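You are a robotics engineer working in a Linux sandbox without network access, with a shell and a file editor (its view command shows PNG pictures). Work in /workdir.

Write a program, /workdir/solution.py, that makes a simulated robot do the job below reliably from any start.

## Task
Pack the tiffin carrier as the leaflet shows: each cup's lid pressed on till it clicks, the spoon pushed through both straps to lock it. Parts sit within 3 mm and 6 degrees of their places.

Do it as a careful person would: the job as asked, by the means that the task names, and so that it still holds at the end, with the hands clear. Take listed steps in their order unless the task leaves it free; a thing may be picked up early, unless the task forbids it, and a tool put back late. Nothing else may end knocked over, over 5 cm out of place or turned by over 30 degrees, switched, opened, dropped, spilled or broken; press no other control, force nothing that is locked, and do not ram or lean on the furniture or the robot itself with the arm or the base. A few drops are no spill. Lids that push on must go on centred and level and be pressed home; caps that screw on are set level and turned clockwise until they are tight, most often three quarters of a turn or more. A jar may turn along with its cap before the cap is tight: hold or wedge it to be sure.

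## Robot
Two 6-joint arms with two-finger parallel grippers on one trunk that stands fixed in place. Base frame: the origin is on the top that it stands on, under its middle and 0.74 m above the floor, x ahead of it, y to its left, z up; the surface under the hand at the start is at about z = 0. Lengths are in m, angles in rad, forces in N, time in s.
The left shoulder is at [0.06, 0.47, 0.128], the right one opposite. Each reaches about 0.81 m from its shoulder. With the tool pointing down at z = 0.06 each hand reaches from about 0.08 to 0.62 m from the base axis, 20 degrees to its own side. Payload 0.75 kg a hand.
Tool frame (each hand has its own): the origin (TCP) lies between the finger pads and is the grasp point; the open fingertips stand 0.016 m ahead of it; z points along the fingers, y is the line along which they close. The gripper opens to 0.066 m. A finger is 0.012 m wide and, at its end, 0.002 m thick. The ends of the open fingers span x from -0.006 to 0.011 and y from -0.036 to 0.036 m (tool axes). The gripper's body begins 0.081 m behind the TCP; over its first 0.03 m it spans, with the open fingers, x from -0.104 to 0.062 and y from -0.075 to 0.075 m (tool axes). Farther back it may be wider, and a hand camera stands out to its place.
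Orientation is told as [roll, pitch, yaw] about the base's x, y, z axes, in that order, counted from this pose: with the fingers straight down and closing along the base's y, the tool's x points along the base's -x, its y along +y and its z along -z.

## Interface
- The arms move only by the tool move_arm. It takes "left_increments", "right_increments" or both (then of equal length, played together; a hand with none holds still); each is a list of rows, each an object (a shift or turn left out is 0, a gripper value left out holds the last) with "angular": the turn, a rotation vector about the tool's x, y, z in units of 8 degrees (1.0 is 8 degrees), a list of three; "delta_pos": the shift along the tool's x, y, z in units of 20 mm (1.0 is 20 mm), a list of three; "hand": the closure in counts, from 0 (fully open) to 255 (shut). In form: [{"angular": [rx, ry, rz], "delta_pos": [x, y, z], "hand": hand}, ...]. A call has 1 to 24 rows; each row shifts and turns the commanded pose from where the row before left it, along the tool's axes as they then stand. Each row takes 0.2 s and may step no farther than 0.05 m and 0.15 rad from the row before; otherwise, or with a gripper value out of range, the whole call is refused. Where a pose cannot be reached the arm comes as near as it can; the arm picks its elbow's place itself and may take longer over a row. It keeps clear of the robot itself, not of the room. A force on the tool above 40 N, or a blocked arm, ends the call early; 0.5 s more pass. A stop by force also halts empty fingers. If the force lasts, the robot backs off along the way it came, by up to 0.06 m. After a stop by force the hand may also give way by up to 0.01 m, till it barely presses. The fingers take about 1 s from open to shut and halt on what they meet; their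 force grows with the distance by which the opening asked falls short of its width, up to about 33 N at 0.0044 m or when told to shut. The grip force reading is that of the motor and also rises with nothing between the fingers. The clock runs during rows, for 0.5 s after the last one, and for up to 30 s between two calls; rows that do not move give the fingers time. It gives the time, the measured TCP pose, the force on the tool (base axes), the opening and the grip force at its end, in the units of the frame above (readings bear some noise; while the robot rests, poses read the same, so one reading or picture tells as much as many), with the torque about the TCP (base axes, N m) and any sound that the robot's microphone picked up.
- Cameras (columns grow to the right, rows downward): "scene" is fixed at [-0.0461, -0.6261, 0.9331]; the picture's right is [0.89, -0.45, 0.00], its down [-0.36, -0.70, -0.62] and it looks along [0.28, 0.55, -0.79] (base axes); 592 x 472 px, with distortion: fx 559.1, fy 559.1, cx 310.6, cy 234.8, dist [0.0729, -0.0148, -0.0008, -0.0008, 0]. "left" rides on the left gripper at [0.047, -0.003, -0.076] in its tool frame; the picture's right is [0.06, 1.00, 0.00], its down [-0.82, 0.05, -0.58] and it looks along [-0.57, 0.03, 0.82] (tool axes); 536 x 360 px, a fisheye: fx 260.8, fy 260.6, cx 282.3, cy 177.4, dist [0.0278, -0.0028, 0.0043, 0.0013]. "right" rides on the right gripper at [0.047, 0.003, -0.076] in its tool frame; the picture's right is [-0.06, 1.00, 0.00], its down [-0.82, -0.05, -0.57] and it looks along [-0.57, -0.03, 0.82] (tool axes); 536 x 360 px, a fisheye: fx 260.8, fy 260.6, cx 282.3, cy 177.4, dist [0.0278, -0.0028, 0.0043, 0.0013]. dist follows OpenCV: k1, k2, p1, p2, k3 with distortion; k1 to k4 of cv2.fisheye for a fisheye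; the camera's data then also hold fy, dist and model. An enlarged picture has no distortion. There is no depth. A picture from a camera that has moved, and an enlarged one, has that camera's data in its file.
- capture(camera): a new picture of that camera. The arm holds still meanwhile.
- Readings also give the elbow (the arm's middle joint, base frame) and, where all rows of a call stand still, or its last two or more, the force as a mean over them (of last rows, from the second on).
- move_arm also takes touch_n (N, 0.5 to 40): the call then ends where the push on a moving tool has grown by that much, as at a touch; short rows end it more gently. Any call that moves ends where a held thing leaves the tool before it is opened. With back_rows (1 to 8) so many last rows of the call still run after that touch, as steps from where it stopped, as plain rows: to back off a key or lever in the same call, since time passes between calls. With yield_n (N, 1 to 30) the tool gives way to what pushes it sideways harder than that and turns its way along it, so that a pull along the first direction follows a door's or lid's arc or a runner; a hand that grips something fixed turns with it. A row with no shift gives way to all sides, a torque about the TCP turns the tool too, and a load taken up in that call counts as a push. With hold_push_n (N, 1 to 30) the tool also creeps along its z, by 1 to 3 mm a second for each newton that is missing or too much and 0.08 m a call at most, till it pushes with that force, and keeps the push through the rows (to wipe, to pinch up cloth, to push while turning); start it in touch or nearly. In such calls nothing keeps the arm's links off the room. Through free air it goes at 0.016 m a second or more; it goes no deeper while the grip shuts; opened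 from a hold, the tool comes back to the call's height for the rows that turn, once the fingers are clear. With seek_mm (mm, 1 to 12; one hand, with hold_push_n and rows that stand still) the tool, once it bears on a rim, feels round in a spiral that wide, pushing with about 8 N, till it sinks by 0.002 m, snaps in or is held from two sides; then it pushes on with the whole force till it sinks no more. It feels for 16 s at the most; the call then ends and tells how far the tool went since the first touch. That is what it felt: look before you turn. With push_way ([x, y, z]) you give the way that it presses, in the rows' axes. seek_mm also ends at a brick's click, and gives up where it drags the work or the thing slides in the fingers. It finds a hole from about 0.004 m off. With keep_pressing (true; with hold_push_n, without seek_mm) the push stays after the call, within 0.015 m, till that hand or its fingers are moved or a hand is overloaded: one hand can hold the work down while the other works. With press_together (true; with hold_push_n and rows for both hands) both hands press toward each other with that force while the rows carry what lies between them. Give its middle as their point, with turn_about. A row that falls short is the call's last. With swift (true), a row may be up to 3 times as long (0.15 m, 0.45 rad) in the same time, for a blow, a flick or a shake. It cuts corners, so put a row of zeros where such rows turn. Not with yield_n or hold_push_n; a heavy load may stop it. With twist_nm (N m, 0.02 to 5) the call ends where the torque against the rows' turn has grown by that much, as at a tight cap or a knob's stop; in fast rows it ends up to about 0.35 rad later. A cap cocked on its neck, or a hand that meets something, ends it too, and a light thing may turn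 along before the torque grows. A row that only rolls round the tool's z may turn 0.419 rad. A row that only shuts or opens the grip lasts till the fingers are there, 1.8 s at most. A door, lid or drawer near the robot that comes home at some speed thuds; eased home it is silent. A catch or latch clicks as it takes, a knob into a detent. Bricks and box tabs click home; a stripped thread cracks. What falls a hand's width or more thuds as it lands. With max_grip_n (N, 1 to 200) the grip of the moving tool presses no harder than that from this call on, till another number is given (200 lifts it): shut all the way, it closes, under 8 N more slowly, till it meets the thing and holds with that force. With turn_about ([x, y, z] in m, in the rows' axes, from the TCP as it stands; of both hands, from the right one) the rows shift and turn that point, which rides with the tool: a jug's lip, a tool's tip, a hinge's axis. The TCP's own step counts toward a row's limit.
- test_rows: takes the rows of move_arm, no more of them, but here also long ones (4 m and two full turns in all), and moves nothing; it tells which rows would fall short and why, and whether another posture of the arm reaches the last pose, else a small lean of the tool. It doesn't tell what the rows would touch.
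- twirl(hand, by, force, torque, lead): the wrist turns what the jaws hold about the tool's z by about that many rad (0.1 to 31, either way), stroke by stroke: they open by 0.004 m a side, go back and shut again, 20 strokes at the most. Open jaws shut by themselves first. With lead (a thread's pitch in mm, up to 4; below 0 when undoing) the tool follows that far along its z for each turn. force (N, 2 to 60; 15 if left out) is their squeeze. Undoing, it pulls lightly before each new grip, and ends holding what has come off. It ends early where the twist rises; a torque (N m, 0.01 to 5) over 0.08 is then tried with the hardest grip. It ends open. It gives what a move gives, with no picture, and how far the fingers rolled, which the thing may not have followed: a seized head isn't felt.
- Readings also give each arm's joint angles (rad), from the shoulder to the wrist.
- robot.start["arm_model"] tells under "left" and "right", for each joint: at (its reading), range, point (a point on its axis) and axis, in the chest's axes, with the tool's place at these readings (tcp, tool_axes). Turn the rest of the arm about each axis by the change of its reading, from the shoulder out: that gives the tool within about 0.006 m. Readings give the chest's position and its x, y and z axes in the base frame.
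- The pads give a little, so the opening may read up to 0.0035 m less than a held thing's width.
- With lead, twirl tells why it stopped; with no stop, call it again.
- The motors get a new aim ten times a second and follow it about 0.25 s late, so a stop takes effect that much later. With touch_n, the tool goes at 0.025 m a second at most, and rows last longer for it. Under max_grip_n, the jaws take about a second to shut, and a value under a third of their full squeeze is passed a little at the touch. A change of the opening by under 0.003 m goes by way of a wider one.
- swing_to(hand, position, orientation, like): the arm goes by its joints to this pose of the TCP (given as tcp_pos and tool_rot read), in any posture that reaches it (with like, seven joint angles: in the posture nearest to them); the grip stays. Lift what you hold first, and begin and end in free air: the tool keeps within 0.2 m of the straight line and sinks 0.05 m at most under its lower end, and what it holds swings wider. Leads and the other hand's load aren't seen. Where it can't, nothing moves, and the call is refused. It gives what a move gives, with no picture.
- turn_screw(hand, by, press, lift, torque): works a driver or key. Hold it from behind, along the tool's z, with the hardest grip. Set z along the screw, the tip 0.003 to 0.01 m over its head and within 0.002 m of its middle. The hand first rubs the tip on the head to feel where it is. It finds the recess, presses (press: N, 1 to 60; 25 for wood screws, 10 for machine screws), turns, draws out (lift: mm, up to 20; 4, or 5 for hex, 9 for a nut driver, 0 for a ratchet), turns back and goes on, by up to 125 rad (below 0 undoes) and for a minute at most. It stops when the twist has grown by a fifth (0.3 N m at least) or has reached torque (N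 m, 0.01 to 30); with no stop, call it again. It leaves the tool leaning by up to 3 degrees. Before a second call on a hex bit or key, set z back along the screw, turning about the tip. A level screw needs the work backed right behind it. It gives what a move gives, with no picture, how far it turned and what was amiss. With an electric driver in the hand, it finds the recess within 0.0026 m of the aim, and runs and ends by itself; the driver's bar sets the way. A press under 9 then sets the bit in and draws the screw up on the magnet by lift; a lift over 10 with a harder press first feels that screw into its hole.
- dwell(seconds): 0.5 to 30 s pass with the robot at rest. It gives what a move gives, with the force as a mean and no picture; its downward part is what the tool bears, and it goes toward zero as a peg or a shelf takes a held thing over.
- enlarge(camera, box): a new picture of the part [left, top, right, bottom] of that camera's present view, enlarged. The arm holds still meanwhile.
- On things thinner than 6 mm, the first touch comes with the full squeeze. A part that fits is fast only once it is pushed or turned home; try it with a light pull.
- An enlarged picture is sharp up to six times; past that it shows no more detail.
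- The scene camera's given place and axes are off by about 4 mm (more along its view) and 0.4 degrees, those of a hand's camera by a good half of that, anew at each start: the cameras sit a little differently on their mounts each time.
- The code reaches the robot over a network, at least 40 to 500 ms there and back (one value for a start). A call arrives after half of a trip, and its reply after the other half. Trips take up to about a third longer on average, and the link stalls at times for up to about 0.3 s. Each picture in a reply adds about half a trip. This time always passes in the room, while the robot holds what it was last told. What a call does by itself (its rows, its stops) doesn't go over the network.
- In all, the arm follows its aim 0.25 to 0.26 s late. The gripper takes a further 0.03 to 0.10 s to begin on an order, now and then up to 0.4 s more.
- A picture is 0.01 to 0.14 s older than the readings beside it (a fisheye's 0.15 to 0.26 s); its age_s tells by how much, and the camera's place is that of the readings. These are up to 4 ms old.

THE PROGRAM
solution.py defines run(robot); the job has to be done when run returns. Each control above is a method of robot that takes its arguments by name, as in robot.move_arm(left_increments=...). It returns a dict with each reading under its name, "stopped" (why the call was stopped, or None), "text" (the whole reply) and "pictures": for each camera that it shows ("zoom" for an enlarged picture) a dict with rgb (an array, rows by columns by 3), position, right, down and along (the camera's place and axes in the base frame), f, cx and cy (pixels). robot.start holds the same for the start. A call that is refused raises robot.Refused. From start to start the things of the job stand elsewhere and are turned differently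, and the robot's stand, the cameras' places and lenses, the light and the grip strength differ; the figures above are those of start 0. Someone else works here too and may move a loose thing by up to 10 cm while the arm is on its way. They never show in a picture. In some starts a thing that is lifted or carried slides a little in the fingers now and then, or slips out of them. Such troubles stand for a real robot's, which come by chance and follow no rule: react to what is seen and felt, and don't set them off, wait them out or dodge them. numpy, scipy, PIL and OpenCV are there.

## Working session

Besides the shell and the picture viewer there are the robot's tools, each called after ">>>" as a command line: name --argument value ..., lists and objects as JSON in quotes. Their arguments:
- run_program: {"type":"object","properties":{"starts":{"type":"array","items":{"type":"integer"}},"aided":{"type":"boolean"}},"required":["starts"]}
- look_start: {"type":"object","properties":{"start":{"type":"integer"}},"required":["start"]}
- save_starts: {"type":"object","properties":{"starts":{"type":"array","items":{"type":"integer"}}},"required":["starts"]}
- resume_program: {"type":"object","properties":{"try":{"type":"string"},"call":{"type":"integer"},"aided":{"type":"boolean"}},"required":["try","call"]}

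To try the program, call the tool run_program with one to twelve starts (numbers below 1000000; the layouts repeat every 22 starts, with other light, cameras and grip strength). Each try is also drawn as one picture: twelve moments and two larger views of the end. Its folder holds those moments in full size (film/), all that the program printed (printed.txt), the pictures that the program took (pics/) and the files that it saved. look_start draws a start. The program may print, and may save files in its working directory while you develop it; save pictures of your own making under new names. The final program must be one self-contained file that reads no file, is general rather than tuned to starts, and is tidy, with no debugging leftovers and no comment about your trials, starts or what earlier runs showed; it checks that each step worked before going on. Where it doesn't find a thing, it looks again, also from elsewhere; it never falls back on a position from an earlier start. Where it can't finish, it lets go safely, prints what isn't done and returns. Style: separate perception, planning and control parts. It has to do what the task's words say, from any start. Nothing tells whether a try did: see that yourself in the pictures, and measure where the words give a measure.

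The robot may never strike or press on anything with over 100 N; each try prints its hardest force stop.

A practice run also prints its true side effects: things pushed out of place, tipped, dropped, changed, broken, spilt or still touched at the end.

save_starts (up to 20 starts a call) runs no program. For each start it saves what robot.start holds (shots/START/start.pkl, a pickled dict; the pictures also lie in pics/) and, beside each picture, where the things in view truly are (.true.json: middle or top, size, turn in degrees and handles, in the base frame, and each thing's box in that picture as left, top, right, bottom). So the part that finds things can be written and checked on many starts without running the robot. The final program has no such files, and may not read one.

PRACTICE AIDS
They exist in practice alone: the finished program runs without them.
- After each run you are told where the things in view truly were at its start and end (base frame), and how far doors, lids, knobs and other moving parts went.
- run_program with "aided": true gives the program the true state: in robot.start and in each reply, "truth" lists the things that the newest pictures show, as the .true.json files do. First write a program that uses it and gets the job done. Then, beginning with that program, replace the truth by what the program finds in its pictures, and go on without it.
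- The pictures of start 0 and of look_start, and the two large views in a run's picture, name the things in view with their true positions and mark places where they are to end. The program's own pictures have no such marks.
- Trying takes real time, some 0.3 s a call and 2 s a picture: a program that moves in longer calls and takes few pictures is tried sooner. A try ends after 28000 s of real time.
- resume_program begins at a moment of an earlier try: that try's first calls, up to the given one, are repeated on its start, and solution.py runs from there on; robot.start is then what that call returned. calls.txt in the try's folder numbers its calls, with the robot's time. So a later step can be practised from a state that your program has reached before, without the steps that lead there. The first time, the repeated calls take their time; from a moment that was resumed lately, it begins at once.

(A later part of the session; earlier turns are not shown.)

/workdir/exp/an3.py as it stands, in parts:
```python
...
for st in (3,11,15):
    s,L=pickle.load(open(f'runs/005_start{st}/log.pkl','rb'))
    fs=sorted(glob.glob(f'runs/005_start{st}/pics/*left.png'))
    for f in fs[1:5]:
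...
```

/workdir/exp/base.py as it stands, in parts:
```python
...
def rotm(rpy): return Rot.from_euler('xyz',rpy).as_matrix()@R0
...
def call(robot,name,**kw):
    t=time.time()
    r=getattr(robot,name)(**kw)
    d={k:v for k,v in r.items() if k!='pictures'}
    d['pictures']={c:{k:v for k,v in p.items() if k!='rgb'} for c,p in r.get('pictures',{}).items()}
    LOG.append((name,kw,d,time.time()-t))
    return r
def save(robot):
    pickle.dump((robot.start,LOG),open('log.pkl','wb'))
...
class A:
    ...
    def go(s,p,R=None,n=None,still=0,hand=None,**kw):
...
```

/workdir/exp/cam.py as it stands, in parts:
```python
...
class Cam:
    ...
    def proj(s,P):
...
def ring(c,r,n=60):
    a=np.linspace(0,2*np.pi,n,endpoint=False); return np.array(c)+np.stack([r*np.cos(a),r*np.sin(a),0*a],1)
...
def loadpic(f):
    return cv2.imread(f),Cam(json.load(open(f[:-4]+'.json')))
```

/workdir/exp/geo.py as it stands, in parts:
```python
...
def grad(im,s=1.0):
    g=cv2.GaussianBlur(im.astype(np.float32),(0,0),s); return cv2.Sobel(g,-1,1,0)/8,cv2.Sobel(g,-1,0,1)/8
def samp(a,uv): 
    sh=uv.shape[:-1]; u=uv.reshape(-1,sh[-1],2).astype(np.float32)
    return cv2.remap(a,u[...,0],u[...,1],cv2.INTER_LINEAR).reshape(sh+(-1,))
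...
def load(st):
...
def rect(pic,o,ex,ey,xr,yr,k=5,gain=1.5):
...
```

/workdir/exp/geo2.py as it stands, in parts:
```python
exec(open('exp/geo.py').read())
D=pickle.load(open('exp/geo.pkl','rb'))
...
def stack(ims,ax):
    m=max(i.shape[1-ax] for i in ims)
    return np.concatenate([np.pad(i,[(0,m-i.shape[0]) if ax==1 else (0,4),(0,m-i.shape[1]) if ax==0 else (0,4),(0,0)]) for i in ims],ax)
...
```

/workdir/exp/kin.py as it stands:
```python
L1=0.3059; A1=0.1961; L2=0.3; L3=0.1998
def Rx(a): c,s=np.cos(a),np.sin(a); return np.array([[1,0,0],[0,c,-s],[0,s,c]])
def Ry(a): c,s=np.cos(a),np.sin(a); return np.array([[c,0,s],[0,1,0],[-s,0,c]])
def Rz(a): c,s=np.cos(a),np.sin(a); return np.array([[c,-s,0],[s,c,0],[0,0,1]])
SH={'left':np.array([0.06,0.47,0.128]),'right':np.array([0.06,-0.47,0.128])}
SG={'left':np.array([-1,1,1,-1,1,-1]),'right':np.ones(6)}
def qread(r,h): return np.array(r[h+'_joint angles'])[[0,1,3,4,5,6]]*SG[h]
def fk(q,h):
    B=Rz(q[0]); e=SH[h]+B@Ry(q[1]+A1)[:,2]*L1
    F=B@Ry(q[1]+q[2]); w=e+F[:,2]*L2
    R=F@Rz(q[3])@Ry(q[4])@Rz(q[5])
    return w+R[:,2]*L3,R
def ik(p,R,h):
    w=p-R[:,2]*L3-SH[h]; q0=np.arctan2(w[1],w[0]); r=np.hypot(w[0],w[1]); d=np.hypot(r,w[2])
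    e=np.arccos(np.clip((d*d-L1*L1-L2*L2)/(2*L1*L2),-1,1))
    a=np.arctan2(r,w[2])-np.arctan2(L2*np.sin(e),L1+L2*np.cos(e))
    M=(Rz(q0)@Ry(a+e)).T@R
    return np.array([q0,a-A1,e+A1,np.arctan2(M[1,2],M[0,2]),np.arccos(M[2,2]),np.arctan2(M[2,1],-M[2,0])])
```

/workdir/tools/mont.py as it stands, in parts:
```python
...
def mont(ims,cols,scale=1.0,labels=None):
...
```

View /workdir/v/a.png

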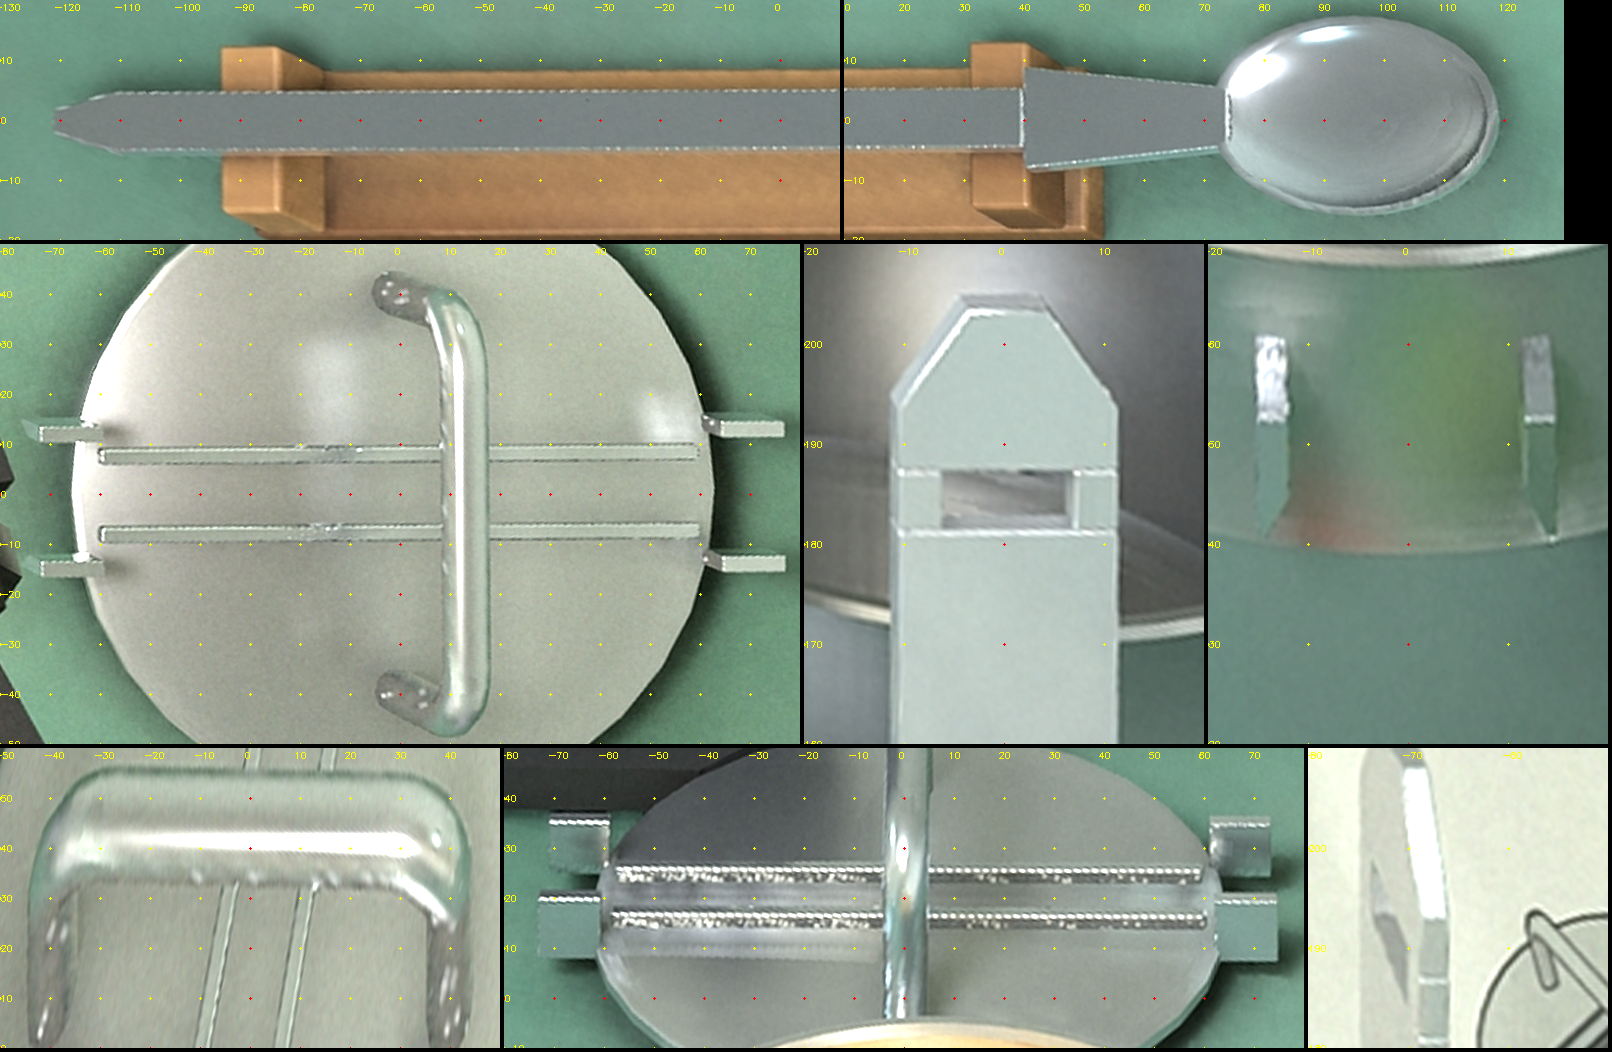

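```bash
cd /workdir
cat > exp/pnp.py <<'E'
exec(open('exp/geo.py').read())
def circ(c,r,n): 
    P=ring(c,r,n); return P,np.cross([0,0,1],P-np.array(c))/r
def model(T):
    out=[]
    for t in T:
        xy=t['centre'][:2];n=t['name']
        if n.endswith('cup'): out+=[circ(xy+[.032],.0272,36)+(np.full(36,1),)]
        if n.endswith('lid'): out+=[circ(xy+[.0068],.0272,36)+(np.zeros(36),)]
        if n.endswith('frame'):
            R=Rz(np.radians(t['yaw']))
            for sx in(1,-1):
                for sy in(1,-1):
                    P=np.array([[sx*.0675,sy*.0112,z] for z in np.linspace(.02,.19,18)]); out+=[(P@R.T+(xy+[0]),np.tile([0,0,1.],(18,1)),np.zeros(18))]
    return [np.concatenate(x) for x in zip(*out)]
def pnp(im,c,P,T,K,free):
    p0,Ra=c.p.copy(),c.R.copy()
    out=np.cross(T,[0,0,1]); v=P-c.p; v/=np.linalg.norm(v,axis=1)[:,None]
    k=(K==0)|((out*v).sum(1)>-0.05); P,T=P[k],T[k]
    def setp(x): c.p=p0+x[:3]; c.R=Rot.from_rotvec(x[3:]).as_matrix()@Ra
    def pn():
        u=c.proj(P); t=c.proj(P+T*1e-4)-u; t/=np.linalg.norm(t,axis=1)[:,None]; return u,t[:,::-1]*[1,-1]
    def st(G,u,n):
        m=np.linalg.norm(samp(G[0],u)*n[...,:1]+samp(G[1],u)*n[...,1:],axis=-1); return m*samp(free,u)[...,0]
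    G=grad(im,1.8); best=(0,)
    u,n=pn()
    def jac(x):
        setp(x);u=c.proj(P);J=[]
        for i in range(6): setp(x+np.eye(6)[i]*1e-5);J.append((c.proj(P)-u)/1e-5)
        setp(x);return np.stack(J,-1)
    J=jac(np.zeros(6)); rng=np.random.default_rng(0); sg=np.array([.005]*3+[.035]*3); X=rng.normal(size=(4000,6))*sg
    for it in range(6):
        m=st(G,u+np.einsum('nij,kj->kni',J,X),n); s=(m/(m+8)).sum(1); X=X[np.argsort(-s)[:20]]
        X=np.concatenate([X,np.repeat(X,30,0)+rng.normal(size=(600,6))*sg*[2,2,2,1,1,1]*0.25*0.75**it])
    x=X[0]; G=grad(im,0.7)
    for w in (4,3,2,2,2):
        J=jac(x);u,n=pn(); d=np.arange(-w,w+.01,.25); m=st(G,u[:,None]+n[:,None]*d[:,None],n[:,None]); i=m.argmax(1)
        ok=(i>0)&(i<len(d)-1)&(m.max(1)>5)&(m.min(1)>0); W=np.maximum(m-0.6*m.max(1)[:,None],0); e=(W*d).sum(1)[ok]/W.sum(1)[ok]
        A=np.einsum('ni,nij->nj',n,J)[ok]
        r=least_squares(lambda y:np.r_[A@y-e,(x+y)/sg*.1],np.zeros(6),loss='cauchy',f_scale=.6); x=x+r.x
    return x,A.T@A,ok.sum(),np.median(abs(r.fun))
RES={}
for stt in (3,11,15):
    s,L=pickle.load(open(f'runs/005_start{stt}/log.pkl','rb'))
    fs=sorted(glob.glob(f'runs/005_start{stt}/pics/*left.png'))[1:]
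    mx=np.percentile([cv2.imread(f).max(2) for f in fs],70,axis=0); free=cv2.erode((mx>75).astype(np.float32),np.ones((7,7)))
    M=model(s['truth']); rs=[L[i-1][2] for i in range(len(L)) if L[i][0]=='capture']; RES[stt]=[]
    for f,r in zip(fs,rs):
        im,c=loadpic(f); p0,Ra=c.p.copy(),c.R.copy(); x,H,n,e=pnp(im,c,*M,free); q=qread(r,'left')
        RES[stt].append((q,p0,Ra,x,H,n,e,r['cmd']))
        B=Rz(q[0])
        if stt==15 and len(RES[stt])<16: print(q,'dp',(x[:3]@B*1e3).round(1),'dr',(x[3:]@B*1e3).round(),n,round(e,2))
pickle.dump(RES,open('exp/pnp.pkl','wb'))
E
time python3 exp/pnp.py
```

```text
[-0.91  0.36  0.99 -0.01  1.77  0.86] dp [3.3 9.4 1.3] dr [-13.  40. -40.] 203 0.23
[-0.66 -0.17  1.66  0.02  1.47  1.45] dp [4.5 1.3 0.6] dr [  5.  45. -34.] 246 0.3
[-1.06  0.28  1.1  -0.02  1.82 -0.7 ] dp [ 1.3 11.7  4.2] dr [ -6.  38. -38.] 235 0.26
[-1.28 -0.2   1.67  0.16  1.62 -0.42] dp [4.1 6.4 0.8] dr [ 11.  46. -26.] 236 0.32
[-0.6   0.21  1.17  0.14  1.8   1.7 ] dp [ 3.6  3.7 -0.7] dr [ -7.  49. -32.] 238 0.3
[-1.02 -0.35  1.81  0.15  1.56 -0.21] dp [4.3 4.  1.3] dr [ 12.  43. -24.] 247 0.29
[-1.39 -0.08  1.56  0.13  1.52 -0.74] dp [0.4 9.5 2. ] dr [  8.  43. -29.] 211 0.26
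[-0.91 -0.21  1.67  0.09  1.6   0.32] dp [1.3 1.3 2.5] dr [  9.  39. -27.] 238 0.43
[-1.27  0.29  1.05  0.1   1.83 -1.66] dp [-0.6  7.8  0.9] dr [  6.  48. -30.] 211 0.33
[-1.19 -0.44  1.87  0.    1.48 -0.82] dp [5.3 6.5 2.8] dr [ 19.  48. -31.] 269 0.29
[-1.07 -0.49  1.93 -0.07  1.48 -0.45] dp [5.  5.6 0.4] dr [ 17.  37. -33.] 243 0.33
[-1.16  0.14  1.24  0.01  1.8  -1.34] dp [2.6 8.1 2.2] dr [  6.  47. -32.] 224 0.31
[-0.68 -0.14  1.62  0.15  1.51  1.49] dp [3.8 3.4 1.1] dr [  2.  50. -33.] 242 0.28
[-0.61  0.16  1.24 -0.09  1.53  1.88] dp [ 5.1  2.8 -0.5] dr [  7.  45. -43.] 247 0.29
[-0.61 -0.33  1.76 -0.05  1.66  1.09] dp [7.7 0.  5.7] dr [  5.  50. -38.] 228 0.34
real	0m23.915s
user	0m21.471s
sys	0m2.383s
```

```bash
cd /workdir; cat > exp/errm.py <<'E'
exec(open('exp/geo.py').read())
np.set_printoptions(precision=1)
RES=pickle.load(open('exp/pnp.pkl','rb'))
def axes(q,h='left'):
    B=Rz(q[0]); e=SH[h]+B@Ry(q[1]+A1)[:,2]*L1; F=B@Ry(q[1]+q[2]); w=e+F[:,2]*L2; G=F@Rz(q[3]); R=G@Ry(q[4])
    return np.array([B[:,2],B[:,1],B[:,1],F[:,2],G[:,1],R[:,2]]),np.array([SH[h],SH[h],e,w,w,w]),[B,B@Ry(q[1]),F,G,R]
def feats(q,p,Rc,cmd):
    a,o,Fr=axes(q); J=np.r_[np.cross(a,p-o).T,a.T]; tp,R=fk(q,'left'); Z=np.zeros((3,3))
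    pts=[(o[1]+o[2])/2,(o[2]+o[3])/2,o[3]+R[:,2]*.08];ms=[.8,.75,.75]
    tau=np.array([sum(m*a[j]@np.cross(c-o[j],[0,0,-9.8]) for c,m in list(zip(pts,ms))[[0,0,1,2,2,2][j]:]) for j in range(6)])
    e=ik(*cmd,'left')-q
    six=lambda M,c:np.c_[np.r_[M,Z],np.r_[np.cross(M.T,p-c).T,M]]
    return dict(off=J*.03,mount=np.c_[np.r_[R,Z]*.002,np.r_[Z,R]*.004],sag=J*tau*.02,gain=J*q*.02,gain2=J*q*q*.02,
      sin1=np.c_[J*np.sin(q),J*np.cos(q)]*.02,sin2=np.c_[J*np.sin(2*q),J*np.cos(2*q)]*.02,e=J*e*1.0,
      base=six(np.eye(3),o[0])*([.005]*3+[.01]*3),tool=six(R,tp)*([.005]*3+[.03]*3),links=np.concatenate([six(M,c) for M,c in zip(Fr,o)],1)*(([.002]*3+[.005]*3)*5),J=J)
for sets in (['off','mount'],['off','mount','sag'],['off','mount','dir'],['off','mount','e'],['off','mount','gain'],['off','mount','sin1'],['off','mount','sin2'],['off','mount','base'],['off','tool'],['off','tool','base','links'],['off','mount','sag','dir'],['off','mount','sag','dir','gain'],['off','mount','sag','dir','base'],['off','tool','sag','dir'],['off','tool','sag','dir','base','links','sin1','sin2']):
    line=''
    for st,D in RES.items():
        As=[];xs=[];Ws=[];qp=D[0][0]
        for q,p,Rc,x,H,n,e,cmd in D[1:]:
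            f=feats(q,p,Rc,cmd); f['dir']=f['J']*np.sign(q-qp)*.01; qp=q
            if n<130 or e>.45: continue
            C=np.linalg.inv(H)*1.0+np.diag([.0003]*3+[.001]*3)**2
            As.append(np.concatenate([f[k] for k in sets],1));xs.append(x);Ws.append(np.linalg.inv(C))
        N=sum(A.T@W@A for A,W in zip(As,Ws))+np.eye(As[0].shape[1]); b=sum(A.T@W@x for A,W,x in zip(As,Ws,xs))
        r=np.array([x-A@np.linalg.solve(N-A.T@W@A,b-A.T@W@x) for A,W,x in zip(As,Ws,xs)])
        line+=' | %d chi %.1f p %.1f r %.1f'%(len(r),np.mean([e@W@e for e,W in zip(r,Ws)])/6,r[:,:3].std()*1e3,r[:,3:].std()*1e3)
        if sets==['off','mount','sag','dir','gain']:
            y=np.linalg.solve(N,b); print('   off',y[:6]*30,'mount',y[6:12],'sag',y[12:18]*20,'dir',y[18:24]*10,'gain',y[24:]*20)
    print('+'.join(sets)[-30:].ljust(30),line)
E
python3 exp/errm.py
```

```text
off+mount                       | 24 chi 5.8 p 2.6 r 5.9 | 29 chi 6.8 p 3.3 r 8.1 | 28 chi 5.9 p 1.9 r 3.6
off+mount+sag                   | 24 chi 5.6 p 2.7 r 6.0 | 29 chi 6.8 p 3.3 r 8.0 | 28 chi 3.7 p 1.7 r 3.9
off+mount+dir                   | 24 chi 5.7 p 2.6 r 5.9 | 29 chi 6.9 p 3.3 r 8.0 | 28 chi 5.0 p 1.9 r 3.9
off+mount+e                     | 24 chi 5.7 p 2.6 r 6.0 | 29 chi 7.1 p 3.3 r 8.0 | 28 chi 5.5 p 1.9 r 3.9
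off+mount+gain                  | 24 chi 5.5 p 2.6 r 6.1 | 29 chi 6.8 p 3.3 r 7.9 | 28 chi 3.8 p 1.7 r 3.9
off+mount+sin1                  | 24 chi 5.5 p 2.6 r 6.1 | 29 chi 6.6 p 3.2 r 7.8 | 28 chi 3.7 p 1.7 r 3.9
off+mount+sin2                  | 24 chi 5.6 p 2.6 r 6.2 | 29 chi 6.5 p 3.2 r 7.8 | 28 chi 3.7 p 1.7 r 3.9
off+mount+base                  | 24 chi 4.7 p 2.5 r 5.6 | 29 chi 5.2 p 3.0 r 7.8 | 28 chi 3.6 p 1.7 r 3.6
off+tool                        | 24 chi 5.8 p 2.6 r 5.9 | 29 chi 6.8 p 3.3 r 8.0 | 28 chi 5.9 p 1.9 r 3.6
off+tool+base+links             | 24 chi 4.8 p 2.5 r 5.6 | 29 chi 4.9 p 3.0 r 7.8 | 28 chi 3.3 p 1.6 r 3.5
off+mount+sag+dir               | 24 chi 5.8 p 2.6 r 6.0 | 29 chi 7.1 p 3.3 r 8.0 | 28 chi 3.8 p 1.7 r 3.9
   off [ 11.8 -16.1  -9.  -20.2  11.7  -2.5] mount [ 0.1  0.5 -2.8  0.2  0.1 -0.1] sag [ 0.   6.  -4.8 -0.9  8.5  0. ] dir [1.  0.9 0.8 0.8 0.4 1.2] gain [ -6.8 -30.9   6.1   3.4  10.   -1.1]
   off [-1.3 14.2 16.5 -5.1 40.8 16.9] mount [-0.1 -1.4 -1.3  0.1 -0.6  0.2] sag [  0.   -1.   -4.4  -1.2 -36.6  -0. ] dir [-0.7  0.8  1.  -0.6 -0.4 -1.1] gain [  3.6 -10.8 -13.    0.  -22.    0.2]
   off [  6.5  17.6 -63.3   2.8  42.8  46.2] mount [-1.2 -0.3 -1.2 -0.4 -1.4  0.3] sag [  0.    2.7   9.2  -3.4 -20.4  -0. ] dir [0.7 0.5 0.2 0.5 0.4 1.2] gain [ -5.7 -27.9   1.7   7.8   3.2  -0.6]
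off+mount+sag+dir+gain          | 24 chi 5.7 p 2.5 r 6.1 | 29 chi 6.8 p 3.2 r 8.0 | 28 chi 3.7 p 1.7 r 3.9
off+mount+sag+dir+base          | 24 chi 4.9 p 2.5 r 5.7 | 29 chi 5.1 p 2.9 r 7.6 | 28 chi 3.3 p 1.7 r 3.7
off+tool+sag+dir                | 24 chi 5.8 p 2.6 r 6.0 | 29 chi 7.1 p 3.3 r 8.0 | 28 chi 3.8 p 1.7 r 3.9
l+sag+dir+base+links+sin1+sin2  | 24 chi 5.0 p 2.4 r 5.7 | 29 chi 4.7 p 2.8 r 7.3 | 28 chi 3.3 p 1.7 r 3.6
```

```bash
cd /workdir; cat > exp/errm2.py <<'E'
src=open('exp/errm.py').read(); exec(src[:src.index('for sets in')])
def circ(c,r,n): 
    P=ring(c,r,n); return P,np.cross([0,0,1],P-np.array(c))/r
def model(T):
    out=[];k=0
    for t in T:
        xy=t['centre'][:2];n=t['name']
        if n.endswith('cup'): out+=[circ(xy+[.032],.0272,24)+(np.full(24,1),np.full(24,k))];k+=1
        if n.endswith('lid'): out+=[circ(xy+[.0068],.0272,24)+(np.zeros(24),np.full(24,k))];k+=1
    return [np.concatenate(x) for x in zip(*out)]
OBS={}
for st,D in RES.items():
    s,L=pickle.load(open(f'runs/005_start{st}/log.pkl','rb')); P,T,K,ID=model(s['truth'])
    fs=sorted(glob.glob(f'runs/005_start{st}/pics/*left.png'))[1:]
    mx=np.percentile([cv2.imread(f).max(2) for f in fs],70,axis=0); free=cv2.erode((mx>75).astype(np.float32),np.ones((9,9)))
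    F=[];qp=D[0][0]
    for q,p,Rc,x,H,n,e,cmd in D: f=feats(q,p,Rc,cmd); f['dir']=f['J']*np.sign(q-qp)*.003; qp=q; F.append(f)
    As=[np.concatenate([f[k] for k in('off','mount','sag','base')],1) for f in F]
    y=least_squares(lambda y:np.concatenate([(A@y-d[3])/([.002]*3+[.005]*3) for A,d in zip(As,D)]+[y]),np.zeros(24),loss='cauchy').x
    OBS[st]=[]
    for fn,f,A in zip(fs,F,As):
        im,c=loadpic(fn);p0,Ra=c.p.copy(),c.R.copy();x=A@y
        def pr(x,Q=P): c.p=p0+x[:3]; c.R=Rot.from_rotvec(x[3:]).as_matrix()@Ra; return c.proj(Q)
        u=pr(x);t=pr(x,P+T*1e-4)-u;t/=np.linalg.norm(t,axis=1)[:,None];n=t[:,::-1]*[1,-1]
        J=np.stack([((pr(x+e*1e-5)-u)*n).sum(1)/1e-5 for e in np.eye(6)],1)
        G=grad(im,.7);d=np.arange(-2.5,2.51,.25);uu=u[:,None]+n[:,None]*d[:,None]
        m=np.linalg.norm(samp(G[0],uu)*n[:,None,:1]+samp(G[1],uu)*n[:,None,1:],axis=-1)*samp(free,uu)[...,0];i=m.argmax(1)
        v=P-c.p;v/=np.linalg.norm(v,axis=1)[:,None]
        ok=(i>1)&(i<len(d)-2)&(m.max(1)>8)&(m.min(1)>0)&((K==0)|((np.cross(T,[0,0,1])*v).sum(1)>0));W=np.maximum(m-.6*m.max(1)[:,None],0);e=(W*d).sum(1)[ok]/W.sum(1)[ok]
        oh=np.eye(10)[ID]; rad=((u-c.c)*n).sum(1); r2=((u-c.c)**2).sum(1)/260**2
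        Lm=np.c_[oh*J[:,:1]*.0004,oh*J[:,1:2]*.0004,oh*.4,(K==0)*J[:,2]*.001]
        OBS[st].append((f,J[ok],e+J[ok]@x,Lm[ok],np.c_[n*2,rad*.01,rad*r2*.01][ok]))
pickle.dump(OBS,open('exp/obs.pkl','wb'))
def ev(sets,O,sp=0,sr=0,sj=0,intr=False,show=False):
    rows=[];b=[]
    for k,(f,J,e,Lm,I) in enumerate(O):
        Z=np.zeros((len(e),6*len(O)));Z[:,6*k:6*k+6]=J*([sp]*3+[sr]*3)+J@f['J']*sj
        rows.append(np.c_[J@np.concatenate([f[k] for k in sets],1),I*intr,Lm,Z]);b.append(e)
    A=np.concatenate(rows)/.45;b=np.concatenate(b)/.45;N=A.T@A+np.eye(A.shape[1]);y=np.linalg.solve(N,A.T@b);r=A@y-b
    if show: print(y[:len(sets)*6+4])
    return '%6.0f %.2f'%(r@r+y@y+np.linalg.slogdet(N)[1],r.std()*.45)
for sets,kw in [('off mount',{}),('off mount sag',{}),('off mount gain',{}),('off mount base',{}),('off mount sag base',{}),('off mount sag base',dict(intr=True,show=True)),('off mount sag base dir',{}),('off mount sag base e',{}),('off mount sag base gain',{}),('off mount sag base links',{}),('off tool sag base',{}),('off mount sag base sin2',{}),('off mount sag base',dict(sj=.001)),('off mount sag base',dict(sj=.002)),('off mount sag base',dict(sp=.0005,sr=.002))]:
    print(sets,kw,[ev(sets.split(),O,**kw) for O in OBS.values()])
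E
python3 exp/errm2.py
```

```text
off mount {} ['  2429 0.33', '  2775 0.35', '  3035 0.35']
off mount sag {} ['  2228 0.32', '  2774 0.34', '  2547 0.33']
off mount gain {} ['  2226 0.32', '  2670 0.34', '  2417 0.32']
off mount base {} ['  2023 0.31', '  2560 0.34', '  1928 0.29']
off mount sag base {} ['  2040 0.31', '  2511 0.33', '  1916 0.29']
[ 0.2 -0.3 -0.3 -0.6  0.8 -0.4  0.6 -0.2 -1.1  0.5 -2.1 -0.2  0.  -0.   0.1  0.2  0.1  0.   0.9 -0.1  0.5  0.4  0.6  0.1 -0.4  0.8  0.1 -0.2]
[ 0.2  0.2  0.2 -0.3 -0.5  1.   0.2 -0.6 -0.1  0.8 -1.3  0.3  0.  -0.  -0.1  0.2  0.7  0.  -0.9 -0.1  1.   0.4 -0.1  0.1 -0.4  0.2  0.3 -0.1]
[ 0.   0.4 -0.6  0.1  1.3  1.2 -0.9 -0.  -0.2  0.7 -1.9  0.2  0.  -0.   0.2 -0.3 -0.5 -0.   0.9 -0.2  0.1  0.6 -1.   0.   0.   0.4  0.3 -0.1]
off mount sag base {'intr': True, 'show': True} ['  2009 0.31', '  2509 0.33', '  1922 0.29']
off mount sag base dir {} ['  2053 0.31', '  2537 0.33', '  1943 0.29']
off mount sag base e {} ['  2070 0.31', '  2537 0.33', '  1952 0.29']
off mount sag base gain {} ['  2030 0.31', '  2509 0.33', '  1874 0.28']
off mount sag base links {} ['  1996 0.30', '  2461 0.33', '  1933 0.29']
off tool sag base {} ['  2052 0.31', '  2523 0.33', '  1926 0.29']
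off mount sag base sin2 {} ['  2082 0.31', '  2534 0.33', '  1910 0.28']
off mount sag base {'sj': 0.001} ['  2032 0.28', '  2480 0.31', '  1992 0.27']
off mount sag base {'sj': 0.002} ['  2134 0.28', '  2583 0.30', '  2107 0.26']
off mount sag base {'sp': 0.0005, 'sr': 0.002} ['  2072 0.28', '  2521 0.30', '  2042 0.26']
```

```bash
cd /workdir
cat exp/base.py exp/kin.py exp/cam.py > solution.py; cat >> solution.py <<'E'
def run(robot):
    s=robot.start
    call(robot,'swing_to',hand='right',position=[0.06,-0.9,0.25],orientation=[0,0,-1.57])
    a=A(robot,'left'); c=Cam(s['pictures']['scene'])
    def zoom(uv,w=98):
        u=float(np.clip(uv[0]-w/2,0,592-w));v=float(np.clip(uv[1]-w*.4,0,472-w*.8))
        call(robot,'enlarge',camera='scene',box=[int(u),int(v),int(u+w),int(v+w*.8)])
    p=np.array([0.22,-0.1,0.13]); v=p-c.p; v/=np.linalg.norm(v); z=np.array([0,0,-1])+v*v[2]; z/=np.linalg.norm(z)
    R=np.c_[v,np.cross(z,v),z]
    a.go([0.2,-0.02,0.25])
    for roll,h in ((0,0),(1.57,0),(0,255),(-1.57,255)):
        a.go(p,R@Rz(roll),hand=h,still=6)
        zoom(c.proj(p-z*0.03)); zoom(c.proj(p-z*0.1),260); call(robot,'capture',camera='left')
    call(robot,'capture',camera='scene')
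    for h in (0,46,128,209,255):
        a.go([0.2,0.0,0.1],rotm([0,0,-0.3]),hand=h,still=6); call(robot,'capture',camera='left')
    call(robot,'enlarge',camera='left',box=[150,0,400,250]);call(robot,'enlarge',camera='left',box=[0,0,536,360]);call(robot,'enlarge',camera='left',box=[100,0,460,200])
    save(robot)
E
```

```text
(no output)
```

>>> run_program --starts '[17]' --aided true

```text
start 17: the program ran to its end; ended at 40 s after 32 calls; force stops 0; side effects: none; picture: runs/007_start17/film.png
truly, at the start (base frame, m): tiffin frame middle [0.389, 0.076, 0.102], turned -86.0 degrees; rice tier middle [0.161, 0.136, 0.031], turned -86.0 degrees; empty tier middle [0.44, 0.247, 0.031], turned -178.0 degrees; pickle cup middle [0.139, -0.083, 0.016], turned -164.0 degrees; pickle cup middle [0.123, -0.217, 0.016], turned -56.0 degrees; pickle cup middle [0.437, -0.061, 0.016], turned -97.0 degrees; empty tier middle [0.43, 0.453, 0.031], turned -143.0 degrees; chutney cup middle [0.201, 0.004, 0.016], turned 154.0 degrees; chutney cup middle [0.228, -0.113, 0.016], turned -130.0 degrees; chutney cup middle [0.588, -0.24, 0.016], turned 167.0 degrees; tiffin cover middle [0.148, 0.324, 0.025], turned 2.0 degrees; locking spoon middle [0.491, -0.267, 0.013], turned -89.0 degrees; cup lid middle [0.325, -0.106, 0.01], turned -15.0 degrees; cup lid middle [0.276, -0.211, 0.01], turned -67.0 degrees; cup lid middle [0.404, -0.207, 0.01], turned 29.0 degrees; cup lid middle [0.126, -0.347, 0.01], turned 40.0 degrees
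truly, at the end (base frame, m): tiffin frame middle [0.389, 0.076, 0.102], turned -86.0 degrees; rice tier middle [0.161, 0.136, 0.031], turned -86.0 degrees; empty tier middle [0.44, 0.247, 0.031], turned -178.0 degrees; pickle cup middle [0.139, -0.083, 0.016], turned -164.0 degrees; pickle cup middle [0.123, -0.217, 0.016], turned -56.0 degrees; pickle cup middle [0.437, -0.061, 0.016], turned -97.0 degrees; empty tier middle [0.43, 0.453, 0.031], turned -143.0 degrees; chutney cup middle [0.201, 0.004, 0.016], turned 154.0 degrees; chutney cup middle [0.228, -0.113, 0.016], turned -130.0 degrees; chutney cup middle [0.588, -0.24, 0.016], turned 167.0 degrees; tiffin cover middle [0.148, 0.324, 0.025], turned 2.0 degrees; locking spoon middle [0.491, -0.267, 0.013], turned -89.0 degrees; cup lid middle [0.325, -0.106, 0.01], turned -15.0 degrees; cup lid middle [0.276, -0.211, 0.01], turned -67.0 degrees; cup lid middle [0.404, -0.207, 0.01], turned 29.0 degrees; cup lid middle [0.126, -0.347, 0.01], turned 40.0 degrees
```

```bash
cd /workdir; rm v/*; cat > exp/geo3.py <<'E'
exec(open('exp/geo2.py').read().split("if __name__")[0])
s,L=pickle.load(open('runs/007_start17/log.pkl','rb'))
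fs=sorted(glob.glob('runs/007_start17/pics/*zoom.png'))
rs=[L[i-1][2] for i in range(len(L)) if L[i][0]=='enlarge' and L[i-1][0]=='move_arm']
a=[];b=[]
for k,r in enumerate(rs[:4]):
    p=np.array(r['left_tcp_pos']);R=rotm(r['left_tool_rot']); ex=R[:,1] if k%2==0 else R[:,0]
    if k<3: a.append(rect(loadpic(fs[2*k]),p,ex,-R[:,2],(-70,70) if k==0 else (-50,50),(-30,80),5,2.2))
    if k<2: b.append(rect(loadpic(fs[2*k+1]),p,ex,-R[:,2],(-140,140),(-30,260),2,2.2))
b.append(cv2.imread(sorted(glob.glob('runs/007_start17/pics/*scene.png'))[-1]))
cv2.imwrite('v/a.png',stack([stack(a,1),stack(b,1)],0))
cv2.imwrite('v/b.png',mont([cv2.imread(f) for f in sorted(glob.glob('runs/007_start17/pics/*left.png'))[-5:]]+[cv2.imread(fs[-1])[:360]],3))
for n,kw,r,t in L[-3:]: print(kw,{k:r['pictures']['zoom'][k] for k in('f','cx','cy')})
E
python3 exp/geo3.py
```

```text
{'camera': 'left', 'box': [150, 0, 400, 250]} {'f': 436.4, 'cx': 286.5, 'cy': 392.1}
{'camera': 'left', 'box': [0, 0, 536, 360]} {'f': 124.9, 'cx': 267.8, 'cy': 267.8}
{'camera': 'left', 'box': [100, 0, 460, 200]} {'f': 272.3, 'cx': 272.8, 'cy': 386.7}
```

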